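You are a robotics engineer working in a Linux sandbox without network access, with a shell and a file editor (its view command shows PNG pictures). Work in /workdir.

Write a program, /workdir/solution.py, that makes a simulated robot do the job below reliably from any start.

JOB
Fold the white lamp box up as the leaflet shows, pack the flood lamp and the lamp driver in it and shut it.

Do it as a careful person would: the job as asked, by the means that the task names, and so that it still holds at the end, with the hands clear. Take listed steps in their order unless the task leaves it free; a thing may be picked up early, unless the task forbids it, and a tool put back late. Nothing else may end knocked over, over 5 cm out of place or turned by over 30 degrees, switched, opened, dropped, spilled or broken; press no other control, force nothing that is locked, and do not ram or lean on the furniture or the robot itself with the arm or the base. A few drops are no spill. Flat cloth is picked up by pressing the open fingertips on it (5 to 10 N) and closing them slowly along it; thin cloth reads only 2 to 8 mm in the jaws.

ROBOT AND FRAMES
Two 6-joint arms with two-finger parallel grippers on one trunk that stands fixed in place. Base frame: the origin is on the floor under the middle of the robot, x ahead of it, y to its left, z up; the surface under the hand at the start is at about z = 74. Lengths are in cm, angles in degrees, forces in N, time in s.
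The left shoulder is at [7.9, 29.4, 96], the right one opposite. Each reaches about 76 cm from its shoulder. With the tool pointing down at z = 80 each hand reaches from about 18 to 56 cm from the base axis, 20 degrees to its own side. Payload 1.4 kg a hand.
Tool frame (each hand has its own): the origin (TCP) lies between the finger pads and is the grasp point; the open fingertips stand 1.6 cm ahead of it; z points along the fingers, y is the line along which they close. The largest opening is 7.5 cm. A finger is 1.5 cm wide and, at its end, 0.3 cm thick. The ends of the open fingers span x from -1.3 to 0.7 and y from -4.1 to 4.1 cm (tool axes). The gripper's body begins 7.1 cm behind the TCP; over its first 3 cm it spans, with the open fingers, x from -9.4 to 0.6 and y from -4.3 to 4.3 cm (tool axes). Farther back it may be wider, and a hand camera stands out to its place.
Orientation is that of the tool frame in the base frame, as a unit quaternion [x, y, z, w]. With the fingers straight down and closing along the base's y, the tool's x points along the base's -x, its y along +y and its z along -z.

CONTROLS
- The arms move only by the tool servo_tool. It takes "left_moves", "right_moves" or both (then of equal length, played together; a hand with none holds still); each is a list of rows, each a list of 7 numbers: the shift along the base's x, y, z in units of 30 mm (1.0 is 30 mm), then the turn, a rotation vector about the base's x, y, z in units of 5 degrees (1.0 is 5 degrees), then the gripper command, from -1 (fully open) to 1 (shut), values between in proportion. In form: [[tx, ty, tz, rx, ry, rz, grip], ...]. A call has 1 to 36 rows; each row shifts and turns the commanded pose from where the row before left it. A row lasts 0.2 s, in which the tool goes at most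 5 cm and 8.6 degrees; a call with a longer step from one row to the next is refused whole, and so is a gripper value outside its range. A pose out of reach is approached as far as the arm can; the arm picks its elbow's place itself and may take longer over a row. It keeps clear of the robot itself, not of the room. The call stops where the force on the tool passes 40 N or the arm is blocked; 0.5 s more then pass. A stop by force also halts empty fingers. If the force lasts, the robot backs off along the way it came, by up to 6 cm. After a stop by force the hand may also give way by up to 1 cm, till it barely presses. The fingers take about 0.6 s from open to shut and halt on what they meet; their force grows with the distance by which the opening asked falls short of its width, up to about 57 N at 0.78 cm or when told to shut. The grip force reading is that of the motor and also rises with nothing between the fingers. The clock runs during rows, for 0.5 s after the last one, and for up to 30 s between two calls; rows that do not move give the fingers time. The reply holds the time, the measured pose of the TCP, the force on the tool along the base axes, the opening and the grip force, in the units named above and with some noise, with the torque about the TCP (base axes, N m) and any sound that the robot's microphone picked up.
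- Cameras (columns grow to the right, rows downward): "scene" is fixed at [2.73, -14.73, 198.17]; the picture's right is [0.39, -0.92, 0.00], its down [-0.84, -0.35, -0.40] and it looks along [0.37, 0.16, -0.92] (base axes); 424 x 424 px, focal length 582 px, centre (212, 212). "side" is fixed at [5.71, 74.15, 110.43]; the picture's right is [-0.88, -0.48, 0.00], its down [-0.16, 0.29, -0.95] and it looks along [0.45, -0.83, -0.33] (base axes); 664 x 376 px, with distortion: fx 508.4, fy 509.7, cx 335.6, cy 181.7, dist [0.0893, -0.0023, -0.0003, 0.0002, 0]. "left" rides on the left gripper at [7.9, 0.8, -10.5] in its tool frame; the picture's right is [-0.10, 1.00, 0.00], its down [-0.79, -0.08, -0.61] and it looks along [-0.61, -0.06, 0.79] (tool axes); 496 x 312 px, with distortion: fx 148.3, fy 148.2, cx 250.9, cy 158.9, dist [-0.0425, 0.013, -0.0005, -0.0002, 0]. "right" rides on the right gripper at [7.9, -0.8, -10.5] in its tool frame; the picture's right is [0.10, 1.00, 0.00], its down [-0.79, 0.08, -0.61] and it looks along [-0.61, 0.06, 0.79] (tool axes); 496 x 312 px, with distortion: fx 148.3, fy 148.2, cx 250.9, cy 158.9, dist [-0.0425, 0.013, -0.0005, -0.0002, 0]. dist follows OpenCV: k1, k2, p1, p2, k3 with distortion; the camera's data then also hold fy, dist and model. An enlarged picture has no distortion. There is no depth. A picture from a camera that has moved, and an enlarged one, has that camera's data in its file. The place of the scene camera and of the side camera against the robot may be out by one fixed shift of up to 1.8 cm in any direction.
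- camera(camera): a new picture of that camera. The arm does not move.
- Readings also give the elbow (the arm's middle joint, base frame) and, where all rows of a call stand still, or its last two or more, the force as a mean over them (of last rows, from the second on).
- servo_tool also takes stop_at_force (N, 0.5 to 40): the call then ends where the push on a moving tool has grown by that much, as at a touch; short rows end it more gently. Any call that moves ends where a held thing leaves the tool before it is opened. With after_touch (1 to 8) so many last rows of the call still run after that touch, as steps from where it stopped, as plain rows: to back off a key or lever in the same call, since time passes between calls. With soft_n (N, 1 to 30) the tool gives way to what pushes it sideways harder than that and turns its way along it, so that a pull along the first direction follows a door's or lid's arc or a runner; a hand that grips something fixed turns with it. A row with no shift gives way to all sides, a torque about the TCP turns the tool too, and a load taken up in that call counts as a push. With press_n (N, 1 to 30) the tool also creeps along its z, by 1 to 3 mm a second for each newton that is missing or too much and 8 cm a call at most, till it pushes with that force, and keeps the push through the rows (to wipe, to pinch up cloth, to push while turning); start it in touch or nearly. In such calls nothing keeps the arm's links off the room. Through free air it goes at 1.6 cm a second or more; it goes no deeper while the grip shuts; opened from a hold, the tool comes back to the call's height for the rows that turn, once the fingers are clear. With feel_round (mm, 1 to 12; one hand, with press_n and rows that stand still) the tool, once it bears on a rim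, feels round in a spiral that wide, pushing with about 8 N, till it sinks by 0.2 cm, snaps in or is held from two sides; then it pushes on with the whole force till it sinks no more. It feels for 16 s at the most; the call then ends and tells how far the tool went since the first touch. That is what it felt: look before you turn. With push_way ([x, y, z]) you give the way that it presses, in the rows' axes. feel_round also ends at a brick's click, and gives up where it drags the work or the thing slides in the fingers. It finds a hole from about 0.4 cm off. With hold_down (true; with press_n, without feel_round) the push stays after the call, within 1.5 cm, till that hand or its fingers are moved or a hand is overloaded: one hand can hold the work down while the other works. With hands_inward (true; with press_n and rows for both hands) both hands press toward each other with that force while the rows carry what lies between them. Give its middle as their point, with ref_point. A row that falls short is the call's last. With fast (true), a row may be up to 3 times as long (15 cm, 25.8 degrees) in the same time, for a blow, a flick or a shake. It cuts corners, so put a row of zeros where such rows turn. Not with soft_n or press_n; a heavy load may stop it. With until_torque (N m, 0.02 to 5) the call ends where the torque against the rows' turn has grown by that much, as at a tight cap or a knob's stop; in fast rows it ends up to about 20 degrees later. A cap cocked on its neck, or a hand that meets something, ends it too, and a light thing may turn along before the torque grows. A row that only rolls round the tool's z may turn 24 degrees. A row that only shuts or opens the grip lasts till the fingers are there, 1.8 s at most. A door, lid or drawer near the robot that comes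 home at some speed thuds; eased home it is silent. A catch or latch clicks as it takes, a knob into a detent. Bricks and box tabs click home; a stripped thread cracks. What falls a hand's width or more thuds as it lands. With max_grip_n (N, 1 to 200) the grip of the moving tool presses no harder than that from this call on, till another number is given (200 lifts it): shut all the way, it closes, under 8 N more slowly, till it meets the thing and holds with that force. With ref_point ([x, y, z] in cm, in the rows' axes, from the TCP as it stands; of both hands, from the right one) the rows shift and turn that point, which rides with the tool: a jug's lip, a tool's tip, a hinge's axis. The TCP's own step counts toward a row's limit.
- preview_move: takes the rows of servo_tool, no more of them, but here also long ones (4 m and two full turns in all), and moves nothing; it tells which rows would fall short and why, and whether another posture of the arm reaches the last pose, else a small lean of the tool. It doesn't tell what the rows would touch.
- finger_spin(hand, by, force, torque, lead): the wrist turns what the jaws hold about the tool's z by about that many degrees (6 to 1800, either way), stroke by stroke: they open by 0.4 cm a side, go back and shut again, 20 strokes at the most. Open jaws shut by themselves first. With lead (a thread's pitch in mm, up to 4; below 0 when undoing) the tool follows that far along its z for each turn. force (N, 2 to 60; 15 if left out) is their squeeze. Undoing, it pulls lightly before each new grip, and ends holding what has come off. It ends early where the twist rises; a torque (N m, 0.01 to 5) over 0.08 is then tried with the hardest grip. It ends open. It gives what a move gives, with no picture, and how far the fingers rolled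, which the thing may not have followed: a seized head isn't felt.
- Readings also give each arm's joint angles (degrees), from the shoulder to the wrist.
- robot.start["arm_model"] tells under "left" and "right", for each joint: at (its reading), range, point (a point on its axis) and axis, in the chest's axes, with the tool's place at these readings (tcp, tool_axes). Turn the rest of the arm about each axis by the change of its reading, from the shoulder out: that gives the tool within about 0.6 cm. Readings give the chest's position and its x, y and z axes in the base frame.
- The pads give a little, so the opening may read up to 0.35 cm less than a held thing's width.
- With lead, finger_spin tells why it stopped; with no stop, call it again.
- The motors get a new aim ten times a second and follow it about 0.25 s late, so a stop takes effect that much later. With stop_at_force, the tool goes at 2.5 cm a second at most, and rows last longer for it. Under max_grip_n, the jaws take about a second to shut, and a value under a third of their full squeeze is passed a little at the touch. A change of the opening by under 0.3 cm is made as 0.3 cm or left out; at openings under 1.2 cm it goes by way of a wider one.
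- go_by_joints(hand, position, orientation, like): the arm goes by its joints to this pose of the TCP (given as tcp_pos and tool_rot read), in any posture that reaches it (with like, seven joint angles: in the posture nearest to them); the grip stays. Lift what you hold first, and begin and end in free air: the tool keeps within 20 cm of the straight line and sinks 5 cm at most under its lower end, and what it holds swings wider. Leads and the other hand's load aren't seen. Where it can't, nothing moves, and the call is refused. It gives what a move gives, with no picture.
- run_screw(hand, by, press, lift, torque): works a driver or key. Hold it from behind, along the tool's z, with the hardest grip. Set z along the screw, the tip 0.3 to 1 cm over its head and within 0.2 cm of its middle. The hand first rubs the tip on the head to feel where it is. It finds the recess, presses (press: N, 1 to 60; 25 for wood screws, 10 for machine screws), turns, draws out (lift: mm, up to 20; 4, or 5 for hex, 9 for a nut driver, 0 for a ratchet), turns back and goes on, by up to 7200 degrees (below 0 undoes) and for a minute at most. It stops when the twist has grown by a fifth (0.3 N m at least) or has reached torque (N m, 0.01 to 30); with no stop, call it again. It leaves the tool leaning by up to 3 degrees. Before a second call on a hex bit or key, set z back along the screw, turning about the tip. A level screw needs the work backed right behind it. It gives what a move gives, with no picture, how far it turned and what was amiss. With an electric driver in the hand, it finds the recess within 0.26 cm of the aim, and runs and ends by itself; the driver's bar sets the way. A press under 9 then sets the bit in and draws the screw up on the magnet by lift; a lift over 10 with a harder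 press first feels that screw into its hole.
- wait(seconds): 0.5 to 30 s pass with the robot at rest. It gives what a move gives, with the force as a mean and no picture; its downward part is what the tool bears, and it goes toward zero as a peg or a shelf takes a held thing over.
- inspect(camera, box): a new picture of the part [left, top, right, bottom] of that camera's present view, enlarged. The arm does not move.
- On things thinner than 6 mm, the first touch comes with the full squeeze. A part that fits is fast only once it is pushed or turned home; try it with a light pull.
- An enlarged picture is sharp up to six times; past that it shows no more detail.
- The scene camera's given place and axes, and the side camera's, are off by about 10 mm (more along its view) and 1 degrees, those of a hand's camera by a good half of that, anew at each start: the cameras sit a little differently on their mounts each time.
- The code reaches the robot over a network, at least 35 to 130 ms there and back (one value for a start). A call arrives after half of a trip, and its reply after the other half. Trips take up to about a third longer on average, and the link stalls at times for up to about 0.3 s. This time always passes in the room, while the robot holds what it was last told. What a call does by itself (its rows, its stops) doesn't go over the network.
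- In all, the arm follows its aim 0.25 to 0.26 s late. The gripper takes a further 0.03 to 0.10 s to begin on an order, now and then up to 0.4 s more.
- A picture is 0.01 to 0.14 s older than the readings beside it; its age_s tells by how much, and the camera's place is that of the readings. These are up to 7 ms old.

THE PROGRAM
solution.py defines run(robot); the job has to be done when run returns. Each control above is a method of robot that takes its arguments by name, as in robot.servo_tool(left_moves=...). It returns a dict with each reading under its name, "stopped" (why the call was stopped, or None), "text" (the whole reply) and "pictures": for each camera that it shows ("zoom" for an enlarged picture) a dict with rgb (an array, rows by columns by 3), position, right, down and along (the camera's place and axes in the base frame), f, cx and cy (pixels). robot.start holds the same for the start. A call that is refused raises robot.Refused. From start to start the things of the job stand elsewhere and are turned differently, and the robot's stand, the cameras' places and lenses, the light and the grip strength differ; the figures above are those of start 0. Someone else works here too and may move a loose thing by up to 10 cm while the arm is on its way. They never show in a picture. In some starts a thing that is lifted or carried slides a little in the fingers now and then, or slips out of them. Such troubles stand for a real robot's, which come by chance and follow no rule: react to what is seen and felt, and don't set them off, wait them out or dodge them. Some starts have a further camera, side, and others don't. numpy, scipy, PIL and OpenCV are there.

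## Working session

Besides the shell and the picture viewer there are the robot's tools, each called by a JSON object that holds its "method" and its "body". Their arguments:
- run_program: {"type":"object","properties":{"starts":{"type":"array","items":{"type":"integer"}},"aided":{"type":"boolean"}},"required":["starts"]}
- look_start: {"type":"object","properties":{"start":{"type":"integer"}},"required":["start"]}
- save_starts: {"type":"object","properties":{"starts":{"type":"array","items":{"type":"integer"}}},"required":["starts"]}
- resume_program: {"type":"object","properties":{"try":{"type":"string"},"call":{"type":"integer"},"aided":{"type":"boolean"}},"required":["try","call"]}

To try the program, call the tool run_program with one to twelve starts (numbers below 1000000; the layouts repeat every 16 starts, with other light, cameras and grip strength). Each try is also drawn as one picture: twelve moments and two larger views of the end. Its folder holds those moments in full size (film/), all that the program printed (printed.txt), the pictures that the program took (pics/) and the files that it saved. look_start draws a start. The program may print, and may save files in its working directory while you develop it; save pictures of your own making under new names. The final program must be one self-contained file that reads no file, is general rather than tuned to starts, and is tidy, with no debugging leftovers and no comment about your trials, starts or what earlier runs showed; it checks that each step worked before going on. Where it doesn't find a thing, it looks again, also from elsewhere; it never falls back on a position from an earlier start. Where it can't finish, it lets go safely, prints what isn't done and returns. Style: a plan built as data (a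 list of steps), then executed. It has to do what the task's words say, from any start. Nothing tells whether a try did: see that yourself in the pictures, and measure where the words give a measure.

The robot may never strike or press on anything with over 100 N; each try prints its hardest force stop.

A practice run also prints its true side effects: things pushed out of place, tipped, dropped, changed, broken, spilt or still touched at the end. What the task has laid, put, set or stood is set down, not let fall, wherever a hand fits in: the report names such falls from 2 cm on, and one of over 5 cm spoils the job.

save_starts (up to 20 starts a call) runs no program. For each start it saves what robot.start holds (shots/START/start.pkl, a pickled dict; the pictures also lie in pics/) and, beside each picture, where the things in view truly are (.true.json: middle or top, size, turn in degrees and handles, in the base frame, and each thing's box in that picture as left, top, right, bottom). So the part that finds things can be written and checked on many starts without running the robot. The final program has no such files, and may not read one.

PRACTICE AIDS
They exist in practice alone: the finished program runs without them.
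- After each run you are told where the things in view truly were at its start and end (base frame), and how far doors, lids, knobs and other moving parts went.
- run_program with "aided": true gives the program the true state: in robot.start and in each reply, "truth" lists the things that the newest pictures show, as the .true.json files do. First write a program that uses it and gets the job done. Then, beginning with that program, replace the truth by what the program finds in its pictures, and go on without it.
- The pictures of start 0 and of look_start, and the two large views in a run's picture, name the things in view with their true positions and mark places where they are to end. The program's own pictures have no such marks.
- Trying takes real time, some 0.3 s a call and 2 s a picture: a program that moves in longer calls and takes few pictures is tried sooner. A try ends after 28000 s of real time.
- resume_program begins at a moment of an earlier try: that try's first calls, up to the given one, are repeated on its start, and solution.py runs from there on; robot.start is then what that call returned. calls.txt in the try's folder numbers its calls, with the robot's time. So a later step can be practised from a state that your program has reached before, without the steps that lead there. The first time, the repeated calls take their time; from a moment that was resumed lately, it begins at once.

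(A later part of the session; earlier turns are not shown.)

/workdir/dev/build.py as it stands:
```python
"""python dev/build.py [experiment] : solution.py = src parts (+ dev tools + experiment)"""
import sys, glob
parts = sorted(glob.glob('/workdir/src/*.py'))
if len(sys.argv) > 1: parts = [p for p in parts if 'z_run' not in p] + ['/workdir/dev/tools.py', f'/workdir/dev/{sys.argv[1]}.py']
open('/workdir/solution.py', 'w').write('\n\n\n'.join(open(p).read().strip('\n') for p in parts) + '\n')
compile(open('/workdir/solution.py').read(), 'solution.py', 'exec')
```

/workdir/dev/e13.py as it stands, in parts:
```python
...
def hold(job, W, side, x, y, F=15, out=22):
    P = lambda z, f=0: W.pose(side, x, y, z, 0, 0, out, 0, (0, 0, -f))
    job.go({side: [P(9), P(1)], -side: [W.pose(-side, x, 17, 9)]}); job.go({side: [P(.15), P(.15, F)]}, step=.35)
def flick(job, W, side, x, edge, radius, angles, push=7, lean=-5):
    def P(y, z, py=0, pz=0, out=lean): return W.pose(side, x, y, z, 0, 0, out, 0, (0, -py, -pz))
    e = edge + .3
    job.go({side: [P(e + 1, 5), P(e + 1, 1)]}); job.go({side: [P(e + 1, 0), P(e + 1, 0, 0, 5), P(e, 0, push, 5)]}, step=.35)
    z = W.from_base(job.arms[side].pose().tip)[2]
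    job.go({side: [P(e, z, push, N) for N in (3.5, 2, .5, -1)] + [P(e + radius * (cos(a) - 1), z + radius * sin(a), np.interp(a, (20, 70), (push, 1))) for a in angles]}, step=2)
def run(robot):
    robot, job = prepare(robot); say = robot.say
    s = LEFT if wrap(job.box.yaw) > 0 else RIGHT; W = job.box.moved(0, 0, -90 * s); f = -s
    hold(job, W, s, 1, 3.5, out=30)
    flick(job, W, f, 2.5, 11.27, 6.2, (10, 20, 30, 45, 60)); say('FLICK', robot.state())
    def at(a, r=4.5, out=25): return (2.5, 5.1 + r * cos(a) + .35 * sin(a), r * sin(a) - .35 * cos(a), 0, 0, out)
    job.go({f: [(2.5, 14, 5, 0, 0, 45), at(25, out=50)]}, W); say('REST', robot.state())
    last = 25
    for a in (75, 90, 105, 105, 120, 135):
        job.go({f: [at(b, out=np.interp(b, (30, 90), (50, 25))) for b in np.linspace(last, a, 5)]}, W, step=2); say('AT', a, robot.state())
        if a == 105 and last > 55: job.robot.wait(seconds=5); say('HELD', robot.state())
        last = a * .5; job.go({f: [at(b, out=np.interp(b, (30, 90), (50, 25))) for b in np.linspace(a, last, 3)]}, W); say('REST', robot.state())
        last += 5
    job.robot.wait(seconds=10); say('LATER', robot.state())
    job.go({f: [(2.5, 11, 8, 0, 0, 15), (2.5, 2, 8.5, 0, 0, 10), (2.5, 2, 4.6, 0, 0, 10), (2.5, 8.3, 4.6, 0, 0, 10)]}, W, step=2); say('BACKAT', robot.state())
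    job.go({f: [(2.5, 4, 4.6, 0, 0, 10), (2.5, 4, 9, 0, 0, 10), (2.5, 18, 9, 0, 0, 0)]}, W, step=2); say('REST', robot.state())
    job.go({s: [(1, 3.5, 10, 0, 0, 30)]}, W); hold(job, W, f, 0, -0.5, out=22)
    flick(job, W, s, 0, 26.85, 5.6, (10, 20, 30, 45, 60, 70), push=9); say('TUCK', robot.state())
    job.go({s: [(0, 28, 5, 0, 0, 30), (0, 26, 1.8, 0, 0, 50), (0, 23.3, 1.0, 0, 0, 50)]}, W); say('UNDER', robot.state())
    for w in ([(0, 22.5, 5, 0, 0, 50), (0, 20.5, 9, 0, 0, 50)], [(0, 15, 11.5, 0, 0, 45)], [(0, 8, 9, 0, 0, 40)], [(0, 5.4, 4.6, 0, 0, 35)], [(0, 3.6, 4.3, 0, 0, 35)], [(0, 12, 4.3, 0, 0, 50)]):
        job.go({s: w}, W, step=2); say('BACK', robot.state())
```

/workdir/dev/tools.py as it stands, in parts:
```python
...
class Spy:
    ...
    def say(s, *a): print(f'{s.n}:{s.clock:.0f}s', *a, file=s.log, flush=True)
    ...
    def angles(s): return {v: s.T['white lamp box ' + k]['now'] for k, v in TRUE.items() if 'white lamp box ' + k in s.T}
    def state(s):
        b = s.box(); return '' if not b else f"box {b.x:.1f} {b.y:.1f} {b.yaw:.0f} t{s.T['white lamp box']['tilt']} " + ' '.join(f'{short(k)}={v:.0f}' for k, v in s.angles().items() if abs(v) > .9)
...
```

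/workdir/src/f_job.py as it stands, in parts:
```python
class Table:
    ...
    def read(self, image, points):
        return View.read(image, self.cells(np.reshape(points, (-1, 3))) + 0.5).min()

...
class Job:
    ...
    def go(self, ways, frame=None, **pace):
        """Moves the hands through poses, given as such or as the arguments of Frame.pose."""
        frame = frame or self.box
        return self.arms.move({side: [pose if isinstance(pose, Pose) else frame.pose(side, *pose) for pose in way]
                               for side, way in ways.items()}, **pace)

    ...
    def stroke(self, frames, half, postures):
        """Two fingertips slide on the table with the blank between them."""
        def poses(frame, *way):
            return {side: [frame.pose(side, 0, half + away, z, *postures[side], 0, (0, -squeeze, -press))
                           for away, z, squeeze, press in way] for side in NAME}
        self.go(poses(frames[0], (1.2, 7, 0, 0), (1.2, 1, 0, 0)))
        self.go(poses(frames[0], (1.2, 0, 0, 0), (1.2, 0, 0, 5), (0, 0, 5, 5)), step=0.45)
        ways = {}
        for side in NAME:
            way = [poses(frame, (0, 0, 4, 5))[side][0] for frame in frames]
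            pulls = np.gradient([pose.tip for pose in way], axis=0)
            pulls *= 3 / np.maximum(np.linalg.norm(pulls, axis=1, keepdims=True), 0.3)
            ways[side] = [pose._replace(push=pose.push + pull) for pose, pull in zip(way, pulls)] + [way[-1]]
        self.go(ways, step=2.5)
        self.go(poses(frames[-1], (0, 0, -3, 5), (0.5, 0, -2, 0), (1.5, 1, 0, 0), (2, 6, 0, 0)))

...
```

```bash
cd /workdir; cat dev/e12.py; for d in runs/017_start13 runs/017_start14 runs/017_start6; do echo == $d; tail -n 26 $d/log.txt | cut -c1-170; done
```

```text
def hold(job, W, side, x, y, F=15, out=22):
    P = lambda z, f=0: W.pose(side, x, y, z, 0, 0, out, 0, (0, 0, -f))
    job.go({side: [P(7), P(1)], -side: [W.pose(-side, x, 17, 7)]}); job.go({side: [P(.15), P(.15, F)]}, step=.45)
def flick(job, W, side, x, edge, radius, angles, push=8, keep=8, lean=-4, step=2, unload=(3.5, 2, .5, -1)):
    def P(y, z, py=0, pz=0, out=lean): return W.pose(side, x, y, z, 0, 0, out, 0, (0, -py, -pz))
    e = edge + .3
    job.go({side: [P(e + 1, 5), P(e + 1, 1)]}); job.go({side: [P(e + 1, 0), P(e + 1, 0, 0, 5), P(e, 0, push, 5)]}, step=.45)
    z = W.from_base(job.arms[side].pose().tip)[2]
    job.go({side: [P(e, z, push, N) for N in unload] + [P(e + radius * (cos(a) - 1), z + radius * sin(a), keep) for a in angles]}, step=step)
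    job.robot.camera(camera=NAME[side])
    p = W.from_base(job.arms[side].aim.tip) * [1, side, 1]
    job.go({side: [P(p[1], p[2]), P(p[1] + 4, p[2] + 1)]})
def run(robot):
    robot, job = prepare(robot); say = robot.say
    s = LEFT if wrap(job.box.yaw) > 0 else RIGHT; W = job.box.moved(0, 0, -90 * s)
    hold(job, W, s, 2.5, 2)
    V = [dict(lean=-2, push=8, keep=8), dict(lean=-7, push=5, keep=5), dict(lean=2, push=8, keep=8, unload=(2, -1), step=3)]
    for k in range(3):
        v = V[(k + START) % 3]; flick(job, W, -s, 2.5, 11.27, 6.2, (10, 20, 30, 40), **v); say('FRONT', v, robot.state())
        if robot.angles()['front'] > 5: break
    job.go({s: [(2.5, 2, 8, 0, 0, 22)]}, W); hold(job, W, -s, 0, -2)
    V = [dict(lean=-2, push=9, keep=9), dict(lean=-7, push=3, keep=2), dict(lean=2, push=11, keep=11, unload=(2, -1), step=3)]
    for k in range(3):
        v = V[(k + START) % 3]; flick(job, W, s, 0, 26.85, 5.6 if v['push'] > 5 else 21, (10, 20, 30, 40) if v['push'] > 5 else (10, 25), **v); say('BACK', v, robot.state())
        if max(robot.angles()[k] for k in ('back', 'lid', 'tuck')) > 5: break
== runs/017_start13
22:25s   l[-12.6   3.6   1.5]e[ 0.2 -0.1  0.5]F[2 0 0] r[28.6  3.3  1. ]e[-0.  -0.2  0. ]F[ 0 -1  1] box 43.1 -17.1 -76 t0 
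23:28s   l[-10.6   3.8  -0.3]e[ 0.7 -0.9 -0.3]F[-4  7  3] r[27.5  3.1 -0.2]e[-0.2 -0.4 -0.2]F[ 5 -6  5] box 43.2 -17.7 -77 t0 
24:31s   l[-35.3   2.7  -0.2]e[-0.1 -0.5 -0.2]F[0 4 2] r[ 2.5 -4.7 -0.1]e[ 1.9 -0.3 -0.1]F[ 1 -5  2] box 34.2 6.1 -89 t0 
25:33s   l[-37.8   3.3   5.9]e[-0.1  0.  -0.1]F[1 0 0] r[ 3.4 -6.6  5.9]e[ 0.2  0.4 -0.1]F[0 0 0] box 34.2 6.1 -89 t0 
26:35s   l[-33.    0.1  11.9]e[ 0.3  0.2 -0.1]F[1 0 0] r[-7.5 -6.4 11.8]e[ 0.1 -0.1 -0.2]F[2 0 0] box 34.2 6.1 -89 t0 
28:35s blank (33.1,6.3,-89.8) true (34.2,6.1,-89.0) 9
29:37s   r[2.2 2.  0.9]e[-0.5 -0.2 -0.1]F[-1  0  0] l[-17.2   2.1   7.1]e[-0.4  0.2  0.1]F[-2 -1  0] box 34.2 6.1 -89 t0 
30:39s   r[ 2.3  2.2 -0.1]e[-0.3 -0.3 -0.3]F[ 1  1 14] box 34.2 6.1 -89 t0 
31:41s   l[-12.7   2.4   1.2]e[-0.1  0.1  0.2]F[1 0 1] box 34.2 6.1 -89 t0 
32:43s   l[-11.4   2.7  -0.4]e[ 0.2 -0.2 -0.4]F[-1  6  2] box 34.2 6.1 -89 t0 
33:45s   l[-10.    2.7   3.6]e[ 0.2 -0.1 -0. ]F[1 4 0] box 34.2 6.1 -89 t0 front=38
35:46s   l[-14.2   2.7   4.5]e[ 0.2  0.1 -0.1]F[1 0 0] box 34.2 6.1 -89 t0 front=13
35:46s FRONT {'lean': -7, 'push': 5, 'keep': 5} box 34.2 6.1 -89 t0 front=13
36:48s   r[1.9 2.8 8. ]e[ 0.3  0.1 -0. ]F[0 0 1] box 34.2 6.1 -89 t0 front=13
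37:50s   l[ 1.5 -0.2  0.8]e[-0.2  0.5 -0.2]F[ 0 -1  1] r[17.3 -0.4  6.6]e[-0.4 -0.3 -0.4]F[1 0 0] box 34.2 6.1 -89 t0 front=13
38:52s   l[ 1.2 -0.5 -0.4]e[-0.5  0.8 -0.5]F[ 1  0 14] box 34.2 6.1 -89 t0 front=13
39:53s   r[28.3 -0.3  0.9]e[-0.3 -0.1 -0.1]F[0 0 0] box 34.2 6.1 -89 t0 front=13
40:56s   r[27.3  0.2 -0.2]e[ 0.2 -0.1 -0.2]F[-2 -4  3] box 34.2 6.1 -89 t0 front=13
41:58s   r[25.1  0.3  8.8]e[0.3 0.  0.1]F[ 0 -1  0] box 34.2 6.1 -89 t0 front=13 back=11 lid=9 tuck=3
43:59s   r[29.4 -0.1  9.8]e[-0.1 -0.2  0.1]F[1 0 1] box 34.2 6.1 -89 t0 front=13 lid=-2 tuck=1
43:59s BACK {'lean': -7, 'push': 3, 'keep': 2} box 34.2 6.1 -89 t0 front=13 lid=-2 tuck=1
44:61s   r[28.1 -0.3  1.5]e[-0.3  0.   0.5]F[1 0 0] box 34.2 6.1 -89 t0 front=13 lid=-2 tuck=1
45:64s   r[26.8  0.2 -0.1]e[ 0.2  0.3 -0.1]F[ -2 -13   3] box 34.2 6.1 -89 t0 front=13 lid=-2 tuck=1
46:66s   r[24.8  0.2  4.3]e[0.2 1.1 0.8]F[-1 -8  6] box 34.2 6.1 -89 t0 front=13 tuck=51
48:67s   r[29.8 -0.1  4.5]e[-0.1 -0.   0.1]F[1 1 0] box 34.2 6.1 -89 t0 front=13 tuck=25
48:67s BACK {'lean': 2, 'push': 11, 'keep': 11, 'unload': (2, -1), 'step': 3} box 34.2 6.1 -89 t0 front=13 tuck=25
== runs/017_start14
31:38s   l[-13.4   3.3   0.9]e[-0.6  0.3 -0.1]F[0 0 1] r[27.9  3.   0.8]e[-0.6 -0.  -0.2]F[0 0 0] box 36.7 -0.6 -34 t0 
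32:41s   l[-10.8   3.9  -0.3]e[ 0.9  0.  -0.3]F[-5  4  3] r[27.5  3.4  0.1]e[ 0.3 -0.2  0.1]F[ 6 -3  5] box 37.3 -1.1 -34 t0 
33:44s   l[-10.1  15.4  -0.5]e[ 0.1 -0.4 -0.5]F[0 4 2] r[ 11.1 -16.2   0.1]e[0.9 0.3 0.1]F[ 1 -4  2] box 33.3 6.5 -89 t0 
34:46s   l[-11.2  17.3   5.8]e[ 0.1 -0.2 -0.2]F[0 1 0] r[ 12.  -17.9   6.4]e[0.8 0.4 0.4]F[ 0  0 -1] box 33.3 6.5 -89 t0 
35:48s   l[-10.3  11.7  11.9]e[ 0.3  0.2 -0.1]F[ 2 -1  0] r[  3.9 -10.3  12.1]e[ 0.4 -0.   0.1]F[0 0 0] box 33.3 6.5 -89 t0 
37:48s blank (33.0,6.8,-87.9) true (33.3,6.5,-89.0) 9
38:50s   r[2.2 2.  0.8]e[-0.5 -0.2 -0.2]F[0 0 0] l[-17.1   2.2   7. ]e[-0.3  0.1  0. ]F[-2 -1  0] box 33.3 6.5 -89 t0 
39:52s   r[2.1 2.5 0. ]e[-0.  -0.1 -0.1]F[ 0  1 16] box 33.3 6.5 -89 t0 
40:53s   l[-12.5   2.3   1.1]e[-0.2 -0.1  0.1]F[0 0 1] box 33.3 6.5 -89 t0 
41:56s   l[-11.1   2.7  -0.4]e[ 0.2 -0.5 -0.4]F[-2  9  3] box 33.3 6.5 -89 t0 
42:58s   l[-6.5  3.2  4. ]e[ 0.8 -3.6  0.5]F[ 0  0 -1] box 33.3 6.4 -89 t0 front=4
44:59s   l[-14.2   2.2   4.3]e[-0.3  0.1 -0.2]F[1 0 0] box 33.3 6.4 -89 t0 front=4
44:59s FRONT {'lean': 2, 'push': 8, 'keep': 8, 'unload': (2, -1), 'step': 3} box 33.3 6.4 -89 t0 front=4
45:60s   l[-12.6   2.3   1. ]e[-0.2  0.   0. ]F[0 0 1] box 33.3 6.4 -89 t0 front=4
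46:63s   l[-11.1   2.7  -0.4]e[ 0.3 -0.4 -0.4]F[-2  9  2] box 33.3 6.4 -89 t0 front=4
47:65s   l[-9.1  2.8  3.9]e[ 0.4 -1.   0.3]F[-1  4  3] box 33.3 6.4 -89 t0 front=49
49:67s   l[-14.3   2.3   4.5]e[-0.2  0.2 -0. ]F[ 2 -1  0] box 33.3 6.4 -89 t0 front=20
49:67s FRONT {'lean': -2, 'push': 8, 'keep': 8} box 33.3 6.4 -89 t0 front=20
50:68s   r[1.4 3.1 8.4]e[0.6 0.6 0.4]F[0 0 1] box 33.3 6.4 -89 t0 front=20
51:70s   l[ 1.7 -0.7  0.9]e[-0.7  0.2 -0.1]F[0 0 0] r[17.3 -0.3  6.7]e[-0.3 -0.3 -0.3]F[2 2 0] box 33.3 6.4 -89 t0 front=20
52:72s   l[ 1.6 -0.5 -0.4]e[-0.5  0.4 -0.5]F[ 0 -2 13] box 33.3 6.4 -89 t0 front=20
53:74s   r[28.1 -0.2  0.9]e[-0.2  0.  -0.1]F[-1  0  1] box 33.3 6.4 -89 t0 front=20
54:77s   r[26.7  0.1 -0.1]e[ 0.1  0.4 -0.1]F[ -1 -12   7] box 33.3 6.4 -89 t0 front=20
55:79s   r[21.3  0.1  4.1]e[-0.1  4.6  0.6]F[ 0  1 -1] box 33.3 6.4 -89 t0 front=20 tuck=10
57:80s   r[29.9 -0.3  4.4]e[-0.3 -0.1 -0.1]F[ 2  0 -1] box 33.3 6.4 -89 t0 front=20 tuck=10
57:80s BACK {'lean': 2, 'push': 11, 'keep': 11, 'unload': (2, -1), 'step': 3} box 33.3 6.4 -89 t0 front=20 tuck=10
== runs/017_start6
22:33s   TEXT stopped in row 8 (left hand): the force on the tool passed its limit at 40 N (the readings are from after the stop); the commanded pose is now the measured 
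22:33s   l[25.6 12.8 -0.2]e[0. 0. 0.]F[-1  1  1] r[-10.9  -1.1  -0.1]e[0. 0. 0.]F[ 2 -1  4] box 34.2 -7.2 80 t0 
23:35s   l[24.1 18.1  5.7]e[ 0.2 -0.4 -0.3]F[ 0  0 -1] r[-12.2  -2.9   5.9]e[-0.5  0.3 -0.1]F[0 0 0] box 34.2 -7.3 80 t0 
24:36s   l[16.7  8.9 11.7]e[-0.1 -0.4 -0.3]F[ 1  1 -1] r[-5.2 -4.  11.7]e[-0.3  0.2 -0.3]F[ 0  0 -1] box 34.2 -7.3 80 t0 
27:39s   l[28.1  3.8  0.8]e[-0.4 -0.2 -0.2]F[0 0 0] r[-13.1   4.7   1.1]e[-1.3 -0.1  0.1]F[ 1 -1  0] box 34.2 -7.3 80 t0 
28:42s   l[26.3  3.1 -0.4]e[ 0.2 -0.9 -0.4]F[-2  5  4] r[-12.    4.1  -0.1]e[-0.7 -0.3 -0.1]F[-2 -8  8] box 34.2 -8.0 81 t0 
29:43s   TEXT stopped in row 4 (left hand): the force on the tool passed its limit at 40 N (the readings are from after the stop); the commanded pose is now the measured 
29:43s   l[26.6  6.   0. ]e[0. 0. 0.]F[0 1 0] r[-12.2   3.5  -0. ]e[0. 0. 0.]F[2 0 3] box 33.5 -7.6 87 t0 
30:44s   l[27.9  8.2  5.7]e[ 0.2 -0.7 -0.3]F[0 0 0] r[-13.3   1.2   5.9]e[ 0.2  0.2 -0.1]F[ 0 -1 -1] box 33.5 -7.6 87 t0 
31:46s   l[17.8  1.9 12. ]e[ 0.3 -0.6  0. ]F[1 0 0] r[-7.2 -2.  11.8]e[ 0.   0.1 -0.2]F[-1  0 -1] box 33.5 -7.6 87 t0 
33:46s blank (32.7,-7.8,86.3) true (33.5,-7.6,87.0) 13
34:48s   l[ 1.9 -2.   0.7]e[-0.5 -0.1 -0.3]F[ 0  0 -1] r[-17.   -1.9   6.9]e[-0.6  0.  -0.1]F[-1  0  0] box 33.5 -7.6 87 t0 
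35:50s   l[ 2.1 -2.1 -0.4]e[-0.4  0.1 -0.5]F[ 0  0 16] box 33.5 -7.6 87 t0 
36:52s   r[-12.6  -2.3   1.2]e[-0.2  0.   0.2]F[ 0 -1  1] box 33.5 -7.6 87 t0 
37:55s   r[-10.9  -2.6  -0.1]e[ 0.2  0.7 -0.1]F[-2 -8  6] box 33.5 -7.6 87 t0 
38:57s   r[-9.4 -2.7  3.9]e[0.2 0.7 0.1]F[ 0 -7  3] box 33.5 -7.6 87 t0 front=40
40:58s   r[-14.1  -2.1   4.8]e[-0.4  0.1 -0.1]F[2 1 0] box 33.5 -7.6 87 t0 front=15
40:58s FRONT {'lean': -2, 'push': 8, 'keep': 8} box 33.5 -7.6 87 t0 front=15
41:59s   l[ 1.3 -2.8  7.9]e[ 0.2 -0.7 -0.1]F[1 0 1] box 33.5 -7.6 87 t0 front=15
42:61s   r[1.7 0.4 0.7]e[-0.5 -0.3 -0.3]F[0 0 0] l[17.2  0.4  6.4]e[-0.4  0.2 -0.6]F[ 0 -2  0] box 33.5 -7.6 87 t0 front=15
43:63s   r[ 1.9  0.1 -0. ]e[-0.1 -0.1 -0.2]F[ 0 -1 18] box 33.5 -7.6 87 t0 front=15
44:65s   l[28.   0.2  0.8]e[-0.2 -0.2 -0.2]F[-1  0  1] box 33.5 -7.6 87 t0 front=15
45:68s   l[27.  -0.1 -0.3]e[ 0.1 -0.2 -0.3]F[-1 12  5] box 33.5 -7.6 87 t0 front=15
46:70s   l[25.6 -0.2  3.4]e[ 0.2 -0.2  0.1]F[1 7 4] box 33.5 -7.6 87 t0 front=15 tuck=40
48:72s   l[30.   0.4  3.8]e[-0.4  0.2 -0.5]F[1 0 0] box 33.5 -7.6 87 t0 front=15 tuck=17
48:72s BACK {'lean': -2, 'push': 9, 'keep': 9} box 33.5 -7.6 87 t0 front=15 tuck=17
```

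```bash
cd /workdir; cat dev/rep.py | head -150; cat dev/h.py
```

```text
"""Offline replica (development only)."""
import mujoco, numpy as np, cv2, sys
from PIL import Image
from scipy.spatial import ConvexHull
exec(open('/workdir/dev/base.py').read() + open('/workdir/dev/kin.py').read())
T = 0.15
def f(v, k=0.01): return ' '.join(f'{x * k:.6f}' for x in np.ravel(v))
def arc(c, r, a0, a1, n=5): return [(c[0] + r * np.cos(a), c[1] + r * np.sin(a)) for a in np.radians(np.linspace(a0, a1, n))]
def rect(u0, u1, v0, v1): return [(u0, v0), (u1, v0), (u1, v1), (u0, v1)]
PAN = {'box': (None, None, None, [rect(-8.55, 8.55, -5.1, 5.1)], 0),
       'front wall': ('box', (0, -5.1), (-1, 0), [rect(-8.35, 8.35, -11.27, -5.1)], 16.7),
       'back wall': ('box', (0, 5.1), (1, 0), [rect(-8.35, 8.35, 5.1, 11.3)], 16.7),
       'lid': ('back wall', (0, 11.3), (1, 0), [rect(-7.75, 7.75, 11.3, 21.23)], 15.5),
       'tuck flap': ('lid', (0, 21.23), (1, 0), [[(-7.33, 21.23), (7.33, 21.23)] + arc((5.03, 24.55), 2.3, 0, 90) + arc((-5.03, 24.55), 2.3, 90, 180)], 14.7)}
for nm, s in (('left', -1), ('right', 1)):
    M = lambda P, t=1: [(s * u, t * v) for u, v in P]
    ear = [(8.35, 5.3), (12.5, 5.3), (12.93, 5.7), (12.93, 9.6), (10.45, 11.05), (8.35, 11.15)]
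    PAN[nm + ' front ear'] = ('front wall', (s * 8.35, 0), (0, -s), [M(ear, -1)], 5.85)
    PAN[nm + ' back ear'] = ('back wall', (s * 8.35, 0), (0, -s), [M(ear)], 5.85)
    PAN[nm + ' outer wall'] = ('box', (s * 8.58, 0), (0, -s), [M(rect(8.58, 14.77, -5.2, 5.2))], 10.4)
    PAN[nm + ' wall top'] = (nm + ' outer wall', (s * 14.77, 0), (0, -s), [M(rect(14.77, 15.26, -4.9, 4.9))], 9.8)
    PAN[nm + ' inner wall'] = (nm + ' wall top', (s * 15.26, 0), (0, -s), [M([(15.26, -4.9), (21.15, -4.65), (21.15, 4.65), (15.26, 4.9)])], 9.8)
    PAN[nm + ' lid wing'] = ('lid', (s * 7.75, 0), (0, -s), [M([(7.75, 11.5), (9.2, 11.8), (10.5, 12.6), (12.1, 14.1), (12.98, 15.8), (12.98, 19.05), (7.75, 20.9)])], 9.4)
FING = [(1.6, -0.5, 0.27), (-1, -3.1, 0.7), (-2.6, -5.2, 1.3), (-4.3, -9.0, 2.0), (-5.6, -9.8, 2.4)]
def xml(P):
    meshes = []; 
    def mesh(V):
        meshes.append(f'<mesh name="m{len(meshes)}" vertex="{f(V)}"/>'); return f'm{len(meshes) - 1}'
    def panel(n):
        par, pv, ax, polys, L = PAN[n]
        if par is None: o = f'<body name="box" pos="{f([P["x"], P["y"], 74 + T / 2])}" euler="0 0 {P["yaw"]}"><freejoint name="box"/>'
        else: o = f'<body name="{n}"><joint name="{n}" pos="{f([*pv, 0])}" axis="{ax[0]} {ax[1]} 0" range="{P["lo"]} {P["hi"]}" stiffness="{P["m"] * L / 100 / np.radians(P["ey"])}" damping="{P["damp"] * L / 10}" armature="{P["arm"]}"/>'
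        for Q in polys: o += f'<geom name="{n}" class="card" mesh="{mesh([(u, v, z) for u, v in Q for z in (-T / 2, T / 2)])}"/>'
        return o + ''.join(panel(k) for k in PAN if PAN[k][0] == n) + '</body>'
    def arm(h):
        s = SIDE[h]; fr = [0.3, 1.3, 0.9, 0.22, 0.18, 0.2]; am = [.032, .032, .032, .0018, .0018, .0018]; kd = [5, 5, 5, 1.5, 1.5, 1.5]; kp = [80, 80, 80, 10, 10, 10]
        J = lambda i, ax, ref=0: f'<joint name="{h}{i}" axis="{ax}" ref="{ref}" frictionloss="{fr[i] * P["fric"]}" armature="{am[i]}" damping="{kd[i]}" stiffness="{kp[i]}" solreffriction="0.004 1" solimpfriction="0.99 0.999 0.001"/>'
        B = lambda n, p: f'<body name="{h}{n}" pos="{f(p)}" gravcomp="1">'
        o = B('a', (6, 30 * s, 96)) + J(0, f'0 0 {-s}') + '<geom class="arm" type="cylinder" size=".035 .03" mass=".2"/>'
        o += B('b', (2, 0, 0)) + J(1, '0 1 0') + '<geom class="arm" type="capsule" fromto="0 0 0 0 0 .264" size=".035" mass="1.3"/>'
        o += B('c', (0, 0, 26.4)) + J(2, '0 1 0') + f'<geom class="arm" type="capsule" fromto="0 0 0 {f(ry(-13.76) @ A(0, 0, 25.22))}" size=".033" mass=".9"/>'
        o += B('d', ry(-13.76) @ A(0, 0, 25.22)) + J(3, '0 1 0') + '<geom class="arm" type="capsule" fromto="0 0 0 -.04 0 .07" size=".03" mass=".45"/>'
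        o += B('e', (0, 0, 7.4)) + J(4, f'{-s} 0 0', 90) + '<geom class="arm" type="cylinder" pos="0 0 .005" size=".03 .035" mass=".35"/>'
        o += B('f', (0, 0, 0)) + J(5, f'0 0 {-s}') + '<geom class="arm" type="cylinder" pos="0 0 .06" size=".029 .025" mass=".4"/>'
        o += B('tool', (4.36, 0, 16.64)) + f'<geom name="{h} body" class="arm" type="box" pos="{f((-4.4, 0, -8.1))}" size="{f((5, 4.3, 1))}" mass=".2"/>'
        o += f'<geom name="{h} stalk" class="arm" type="capsule" fromto="{f((-2, 0, -12.4, 8, .8 * s, -12))}" size=".005" mass=".01"/><geom name="{h} cam" class="arm" type="box" pos="{f((8.9, .8 * s, -11.8))}" euler="0 -37.7 0" size=".012 .012 .012" mass=".03"/>'
        for k in (1, -1):
            o += B(f'fin{k}', (0, 0, 0)) + f'<joint name="{h}g{k}" type="slide" axis="0 {k} 0" range="0 .0375" armature=".5" damping="150" solreflimit="0.004 1"/>'
            for i, (a, b) in enumerate(zip(FING, FING[1:])):
                o += f'<geom name="{h} finger{k}.{i}" class="fin" mass=".015" mesh="{mesh([(x, k * y, z) for z, x0, t in (a, b) for x in (x0, .6) for y in (0, t)])}"/>'
            o += f'<geom name="{h} slide{k}" class="fin" type="box" mass=".01" pos="{f((-4.4, k * 1.2, -6.3))}" size="{f((5, 1.2, .7))}"/></body>'
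        return o + '</body>' * 7
    W = panel('box'); arms = ''
    for h, bit in (('left', 2), ('right', 4)): arms += arm(h).replace('class="arm"', f'class="arm" contype="{bit}" conaffinity="{7 - bit}"').replace('class="fin"', f'class="fin" contype="{bit}" conaffinity="{7 - bit}"')
    items = ''.join(f'<body name="{n}" pos="{f((*P[n][:2], 74 + z[2] / 2))}" euler="0 0 {P[n][2]}"><freejoint name="{n}"/><geom name="{n}" type="box" size="{f(A(*z) / 2)}" mass="{m}" rgba="{c}" friction=".6"/></body>' for n, z, m, c in (('flood lamp', (5.6, 5, 2.4), .08, '.8 .7 .1 1'), ('lamp driver', (7, 3.2, 1.8), .05, '.3 .4 .8 1')))
    return f'''<mujoco><option timestep="0.002" integrator="implicitfast" cone="elliptic" impratio="{P["imp"]}"><flag multiccd="enable"/></option>
<default><geom solref="0.004 1" solimp="0.95 0.99 0.001"/><default class="card"><geom type="mesh" density="{P["dens"]}" friction="{P["mu"]}" rgba=".95 .95 .9 1"/></default>
<default class="arm"><geom rgba=".4 .4 .45 1" friction=".5"/></default><default class="fin"><geom type="mesh" rgba=".6 .35 .3 1" friction="{P["muf"]}"/></default></default>
<asset>{"".join(meshes)}</asset><worldbody><geom name="table" type="plane" pos="0 0 .74" size="1 1 .1" friction="{P["mut"]}" rgba=".1 .4 .3 1"/>
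<geom name="platform" type="box" pos="0 0 .86" size=".15 .42 .03" contype="0" conaffinity="6" rgba=".3 .3 .3 1" group="3"/>{W}{items}{arms}</worldbody>
<equality>{"".join(f'<joint joint1="{h}g1" joint2="{h}g-1" solref="0.004 1"/>' for h in SIDE)}</equality>
<actuator>{"".join(f'<position name="{h}{k}" joint="{h}g{k}" kp="14000" forcerange="-57 57"/>' for h in SIDE for k in (1, -1))}</actuator></mujoco>'''
DEF = dict(x=33, y=0, yaw=-90, m=0.5, ey=12, hard=0.05, damp=0.002, arm=2e-5, dens=330, mu=0.5, mut=0.5, muf=1.0, imp=10, fric=1.0, lo=-60, hi=175, err=0.0, seed=0, angles={})
DEF['flood lamp'] = (30, 32, 10); DEF['lamp driver'] = (30, -32, 20)
class Refused(Exception): pass
class Robot:
    Refused = Refused
    def __init__(s, **kw):
        s.P = P = {**DEF, **kw}; s.m = m = mujoco.MjModel.from_xml_string(xml(P)); s.d = d = mujoco.MjData(m); s.rng = np.random.default_rng(P['seed'])
        s.qa = {h: [m.joint(f'{h}{i}').qposadr[0] for i in range(6)] for h in SIDE}; s.names = [n for n in PAN if n != 'box']
        s.ca = np.array([m.joint(n).qposadr[0] for n in s.names]); s.k0 = m.qpos_spring[s.ca].copy()
        s.off = {h: s.rng.normal(size=6) * P['err'] * A(.2, .2, .3, .5, .5, .8) for h in SIDE}
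        s.cmd = {}; s.aim = {}; s.q = {}; s.g = {h: -1. for h in SIDE}; s.hits = {}; s.frames = []; s.fmax = 0; s.rec = 0; s.locked = set()
        for h in SIDE:
            s.cmd[h] = (A(32, 20 * SIDE[h], 95), DOWN.copy()); s.aim[h] = ik(h, *s.cmd[h])[0]; s.q[h] = [s.aim[h].copy() for _ in range(3)]
            d.qpos[s.qa[h]] = m.qpos_spring[s.qa[h]] = np.radians(s.aim[h] + s.off[h])
            for k in (1, -1): d.joint(f'{h}g{k}').qpos = d.actuator(f'{h}{k}').ctrl = .0375
        for n, a in P['angles'].items(): d.joint(n).qpos = m.qpos_spring[m.joint(n).qposadr[0]] = np.radians(a)
        mujoco.mj_forward(m, d); s.start = s.reply()
    def tick(s, n):
        m, d, P = s.m, s.d, s.P
        for _ in range(n):
            for h in SIDE:
                Q = s.q[h]; Q[0] += (s.aim[h] - Q[0]) * .2; Q[1] += (Q[0] - Q[1]) * .2
                m.qpos_spring[s.qa[h]] = np.radians(Q[1] + s.off[h])
                for k in (1, -1): d.actuator(f'{h}{k}').ctrl = (1 - s.g[h]) / 2 * .0375 - .004 * (s.g[h] > .99)
            for _ in range(2):
                mujoco.mj_step(m, d, 4)
                q = d.qpos[s.ca]; mid = q * (1 - P['hard']); e = np.radians(P['ey']); m.qpos_spring[s.ca] = np.clip(m.qpos_spring[s.ca], mid - e, mid + e)
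            for i in range(d.ncon):
                a, b = (m.geom(g).name for g in d.contact.geom[i])
                if a.split(' ')[0] in SIDE and a not in PAN or b.split(' ')[0] in SIDE and b not in PAN or not a or not b: s.hits[tuple(sorted((a or 'arm', b or 'arm')))] = 1
            if s.rec and int(d.time / s.rec) != int((d.time - .016) / s.rec): s.snap()
    def servo_tool(s, left_moves=None, right_moves=None, stop_at_force=None, fast=False, **kw):
        M = {h: np.array(r, float) for h, r in (('left', left_moves), ('right', right_moves)) if r is not None}; stopped = None; text = ''
        for r in M.values():
            if len(r) > 36 or np.linalg.norm(r[:, :3], axis=1).max() * 3 > 5 * (3 if fast else 1) + 1e-6 or np.linalg.norm(r[:, 3:6], axis=1).max() * 5 > 8.6 * (3 if fast else 1): raise Refused(str(r))
        for i in range(len(next(iter(M.values())))):
            a = {}
            for h, r in M.items():
                p, R = s.cmd[h]; s.cmd[h] = (p + r[i, :3] * 3, Rot.from_rotvec(r[i, 3:6] * 5, degrees=True).as_matrix() @ R); s.g[h] = r[i, 6]
                q, mg = ik(h, *s.cmd[h]); w = s.cmd[h][0] - s.cmd[h][1] @ A(4.36, 0, 16.64)
                if mg < 0 or w[0] < 23 and w[2] < 100: text = f'LIMIT {h} {q.round()} wrist {w.round()}'
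                a[h] = (s.aim[h].copy(), np.clip(q, LIMITS[:, 0], LIMITS[:, 1]))
            for k in range(1, 7):
                for h in M: s.aim[h] = a[h][0] + (a[h][1] - a[h][0]) * k / 6
                s.tick(2)
        s.tick(36); return s.reply(stopped, text)
    def wait(s, seconds): s.tick(int(seconds / .016)); return s.reply()
    def camera(s, camera): s.tick(6); return s.reply()
    def inspect(s, camera, box): return s.camera(camera)
    def angles(s): return dict(zip(s.names, np.degrees(s.d.qpos[s.ca])))
    def reply(s, stopped=None, text=''):
        d = s.d; r = dict(stopped=stopped, text=text, clock=round(d.time, 1), pictures={})
        for h in SIDE:
            q = np.degrees(d.qpos[s.qa[h]]) - s.off[h]; p, R, _ = fk(h, q); F = np.zeros(3); w = np.zeros(6)
            for i in range(d.ncon):
                for sg, g in zip((-1, 1), d.contact.geom[i]):
                    if s.m.body(s.m.geom_bodyid[g]).name.startswith(h) and s.m.geom(g).name not in PAN:
                        mujoco.mj_contactForce(s.m, d, i, w); F += sg * d.contact.frame[i].reshape(3, 3).T @ w[:3]
            r.update({h + '_tcp_pos': p, h + '_tool_rot': Rot.from_matrix(R).as_quat(), h + '_wrist_force': F.round(1), h + '_finger_gap': round(d.joint(h + 'g1').qpos[0] * 200, 2), h + '_finger_force': 0, h + '_joint angles': np.insert(q, 2, 0)})
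        r['truth'] = [dict(name='white lamp box ' + n, now=a) for n, a in s.angles().items()]
        for n, k in (('box', 'white lamp box'), ('flood lamp',) * 2, ('lamp driver',) * 2):
            R = d.body(n).xmat.reshape(3, 3); r['truth'].append(dict(name=k, centre=[round(x, 1) for x in d.body(n).xpos * 100], yaw=round(np.degrees(np.arctan2(R[1, 0], R[0, 0])), 1), tilt=round(np.degrees(np.arccos(min(1, R[2, 2]))))))
        return r
    VIEW = dict(az=150, el=25, at=(0, 0, 5), half=20)
    def snap(s, label='', **kw):
        V = {**s.VIEW, **kw}; m, d = s.m, s.d; w, h = 400, 300
        R = rz(V['az']) @ ry(-V['el']); c = d.body('box').xpos * 100 + A(*V['at']); k = w / 2 / V['half']
        Z = np.full((h, w), -1e9); I = np.zeros((h, w, 3)); G = np.full((h, w), -1); I[:] = (.1, .35, .27)
            t = m.geom_type[g]; z = m.geom_size[g]
            if t == 0 or m.geom_group[g] == 3 or m.body(m.geom_bodyid[g]).name[-2:] in ('ta', 'tb', 'tc'): continue
            if t == 7: i = m.geom_dataid[g]; X = m.mesh_vert[m.mesh_vertadr[i]:m.mesh_vertadr[i] + m.mesh_vertnum[i]]
            elif t == 6: X = np.array([(a, b, e) for a in (-1, 1) for b in (-1, 1) for e in (-1, 1)]) * z
            else: X = np.array([(z[0] * np.cos(a), z[0] * np.sin(a), e * z[1]) for a in np.arange(8) * np.pi / 4 for e in (-1, 1)])
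            X = ((X @ d.geom_xmat[g].reshape(3, 3).T + d.geom_xpos[g]) * 100 - c) @ R; H = ConvexHull(X)
            for tri, eq in zip(H.simplices, H.equations):
                if eq[0] < .02: continue
                uv = np.c_[w / 2 + X[tri, 1] * k, h / 2 - X[tri, 2] * k]; mk = np.zeros((h, w), np.uint8); cv2.fillConvexPoly(mk, (uv * 16).astype(np.int32), 1, 8, 4); yy, xx = np.nonzero(mk)
                zz = np.minimum(-(eq[3] + eq[1] * (xx - w / 2) / k + eq[2] * (h / 2 - yy) / k) / eq[0], X[tri, 0].max()); ok = zz > Z[yy, xx]; yy, xx = yy[ok], xx[ok]
                Z[yy, xx] = zz[ok]; G[yy, xx] = g; I[yy, xx] = m.geom_rgba[g, :3] * (.55 + .45 * abs(eq[:3] @ A(.6, -.4, .7)))
        I[1:, 1:][(G[1:, 1:] != G[:-1, 1:]) | (G[1:, 1:] != G[1:, :-1])] *= .5
        im = (I * 255).clip(0, 255).astype(np.uint8); cv2.putText(im, f'{label} {d.time:.1f}', (4, 14), 0, .45, (255, 255, 0)); s.frames.append(im)
    def sheet(s, cols=4, n=16):
        F = s.frames if len(s.frames) <= n else [s.frames[int(i)] for i in np.linspace(0, len(s.frames) - 1, n)]; F = F + [F[0] * 0] * (-len(F) % cols)
        Image.fromarray(np.vstack([np.hstack(F[i:i + cols]) for i in range(0, len(F), cols)])).save('/workdir/pics/m.png')
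"""harness for the replica: exec the src parts, with truth-based seeing"""
import sys, time, os; sys.path.insert(0, '/workdir/dev')
import rep
from rep import Robot
for p in ('a_core', 'b_arms'): exec(open(f'/workdir/src/{p}.py').read())
def short(n): return ''.join(w[0] for w in n.split()) if ' ' in n else n
class Rig:
    def __init__(s, verbose=1, **kw):
        s.r = Robot(**kw); s.a = Arms(s.r); s.v = verbose; s.see()
    def see(s):
        t = rep.truth(s.r.reply()); b = t['box']; s.box = Frame(*b['centre'][:2], b['yaw'] + 90); s.ang = s.r.angles(); s.tilt = b['tilt']
    def P(s, *a, **k): return s.box.pose(*a, **k)
    def go(s, L=None, R=None, tag='', snap=0, **k):
        ways = {side: [w if isinstance(w, Pose) else s.P(side, *w) for w in W] for side, W in ((1, L), (-1, R)) if W}
        s.r.hits = {}; s.a.move(ways, **k); t = s.a.reading['text']
        if snap: s.r.snap(tag)
        if s.v and (tag or t):
            b = rep.truth(s.r.reply())['box']
            print(tag, f"{s.r.d.time:.0f}s", *[f"{NAME[side][0]}{s.box.from_base(s.a[side].pose().tip).round(1)}F{s.a[side].force}" for side in ways], {short(k): round(v) for k, v in s.r.angles().items() if abs(v) > 1}, *b['centre'][:2], round(b['yaw'] + 90, 1), b['tilt'], t,
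                  sorted({'-'.join(short(x) if x in rep.PAN else x.split('.')[0] for x in k) for k in s.r.hits}) if s.v > 1 else '')
```

```bash
cd /workdir; ls runs/018_start9 runs/018_start9/film | head -40; for d in runs/017_start6 runs/018_start9 runs/018_start15; do echo == $d; grep -B1 -A1 'TEXT' $d/log.txt | cut -c1-150; grep -i -h 'hardest\|force stop' $d/*.txt $d/*.json 2>/dev/null | cut -c1-200 | head -3; done; head -c 1200 runs/018_start9/calls.txt
```

```text
runs/018_start9:
calls.txt
film
film.png
log.txt
pics
printed.txt
solution.py

runs/018_start9/film:
00_0s.png
01_13s.png
02_19s.png
03_33s.png
04_39s.png
05_52s.png
06_59s.png
07_74s.png
08_86s.png
09_98s.png
10_106s.png
11_116s.png
== runs/017_start6
21:31s   l[27.1  3.3 -0.4]e[ 0.1 -0.1 -0.4]F[6 5 4] r[-11.2   3.1  -0.1]e[ 0.4  0.1 -0.1]F[-2 -5  6] box 33.9 -8.0 59 t0 
22:33s   TEXT stopped in row 8 (left hand): the force on the tool passed its limit at 40 N (the readings are from after the stop); the commanded pose 
22:33s   l[25.6 12.8 -0.2]e[0. 0. 0.]F[-1  1  1] r[-10.9  -1.1  -0.1]e[0. 0. 0.]F[ 2 -1  4] box 34.2 -7.2 80 t0 
--
28:42s   l[26.3  3.1 -0.4]e[ 0.2 -0.9 -0.4]F[-2  5  4] r[-12.    4.1  -0.1]e[-0.7 -0.3 -0.1]F[-2 -8  8] box 34.2 -8.0 81 t0 
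29:43s   TEXT stopped in row 4 (left hand): the force on the tool passed its limit at 40 N (the readings are from after the stop); the commanded pose 
29:43s   l[26.6  6.   0. ]e[0. 0. 0.]F[0 1 0] r[-12.2   3.5  -0. ]e[0. 0. 0.]F[2 0 3] box 33.5 -7.6 87 t0 
== runs/018_start9
14:16s   l[27.3  3.1 -0.1]e[ 0.3  0.  -0.1]F[1 6 4] r[-11.1   3.3  -0.1]e[ 0.3  0.4 -0.1]F[-3 -5  5] box 35.6 -15.8 69 t0 
15:17s   TEXT stopped in row 5 (right hand): the force on the tool passed its limit at 40 N (the readings are from after the stop); the commanded pose
15:17s   l[29.5  3.2  0.1]e[0. 0. 0.]F[0 1 0] r[-9.5  4.7 -0. ]e[0. 0. 0.]F[-1  1  0] box 35.4 -13.7 67 t0 
== runs/018_start15
23:32s   l[ 7.2 12.4 -0.6]e[-0.7 -0.5 -0.6]F[0 6 3] r[  7.9 -12.6  -0.3]e[ 0.5  0.4 -0.3]F[-4 -5  5] box 37.0 -1.7 -26 t0 
24:33s   TEXT stopped in row 5 (right hand): the force on the tool passed its limit at 40 N (the readings are from after the stop); the commanded pose
24:33s   l[ 7.2 12.5 -0.5]e[0. 0. 0.]F[0 0 2] r[  5.1 -12.9   0.1]e[0. 0. 0.]F[-2  0  1] box 35.9 -0.1 -34 t0 
--
30:45s   l[ 7.8 12.7 -0.7]e[-0.2 -0.5 -0.7]F[5 3 5] r[  8.  -13.1  -0.2]e[ 0.4 -0.1 -0.2]F[-4 -5 10] box 34.7 0.9 -37 t0 rt=1
31:46s   TEXT stopped in row 5 (right hand): the force on the tool passed its limit at 40 N (the readings are from after the stop); the commanded pose
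31:46s   l[ 8.6 12.5 -0.5]e[0. 0. 0.]F[-3  1  0] r[  5.8 -13.4   0. ]e[0. 0. 0.]F[-1  0  1] box 34.4 2.0 -45 t0 rt=1
32:48s   TEXT stopped in row 4 (right hand): the force on the tool passed its limit at 40 N (the readings are from after the stop); the commanded pose
32:48s   l[ 9.  12.6 -0.3]e[0. 0. 0.]F[-2  2  0] r[  2.  -13.6   0.2]e[0. 0. 0.]F[0 0 1] box 33.7 2.8 -49 t0 
1 1.4 s servo_tool
2 1.5 s camera
3 1.6 s camera
4 4.6 s servo_tool
5 4.6 s camera
6 4.7 s camera
7 7.3 s servo_tool
8 7.4 s camera
9 7.5 s camera
10 9.5 s servo_tool
11 9.6 s camera
12 9.7 s camera
13 13.3 s servo_tool
14 15.8 s servo_tool
15 17.3 s servo_tool
16 19.3 s servo_tool
17 22.3 s servo_tool
18 22.3 s camera
19 22.4 s camera
20 26.6 s servo_tool
21 29.5 s servo_tool
22 31.1 s servo_tool
23 32.7 s servo_tool
24 36.0 s servo_tool
25 36.1 s camera
26 36.2 s camera
27 39.0 s servo_tool
28 41.4 s servo_tool
29 42.8 s servo_tool
30 45.8 s servo_tool
31 48.2 s servo_tool
32 50.7 s servo_tool
33 52.3 s servo_tool
34 53.9 s servo_tool
35 55.5 s servo_tool
36 57.1 s servo_tool
37 58.7 s servo_tool
38 60.1 s servo_tool
39 61.7 s servo_tool
40 67.3 s wait
41 68.7 s servo_tool
42 70.4 s servo_tool
43 71.8 s servo_tool
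44 73.6 s servo_tool
45 75.1 s servo_tool
46 85.7 s wait
47 89.1 s servo_tool
48 92.3 s servo_tool
49 93.7 s servo_tool
50 96.1 s servo_tool
51 98.5 s servo_tool
52 100.3 s servo_tool
53 103.5 s servo_tool
54 106.1 s servo_tool
55 108.1 s servo_tool
56 108.9 s servo_tool
57 110.9 s servo_tool
58 112.2 s servo_tool
59 113.5 s servo_tool
60 114.2 s servo_tool
61 115.8 s s
```

```bash
cd /workdir
python - <<'E'
import re
s=open('src/f_job.py').read()
s=s.replace("self.go(ways, step=2.5)","self.go(ways, step=1.0)")
open('src/f_job.py','w').write(s)
s=open('dev/e13.py').read()
s=s.replace("hold(job, W, s, 1, 3.5, out=30)","hold(job, W, s, 1, 0.5, out=30)")
s=s.replace("np.interp(a, (20, 70), (push, 1))","np.interp(a, (40, 70), (push, 3))")
s=s.replace("flick(job, W, f, 2.5, 11.27, 6.2, (10, 20, 30, 45, 60)); say('FLICK', robot.state())","""for k in range(3):
        flick(job, W, f, 2.5, 11.27, 6.2, (10, 20, 30, 45, 60)); say('FLICK', robot.state())
        if robot.angles()['front'] > 20: break""")
s=s.replace("push=9); say","push=10); say")
open('dev/e14.py','w').write(s)
E
python dev/build.py e14
```

```text
(no output)
```

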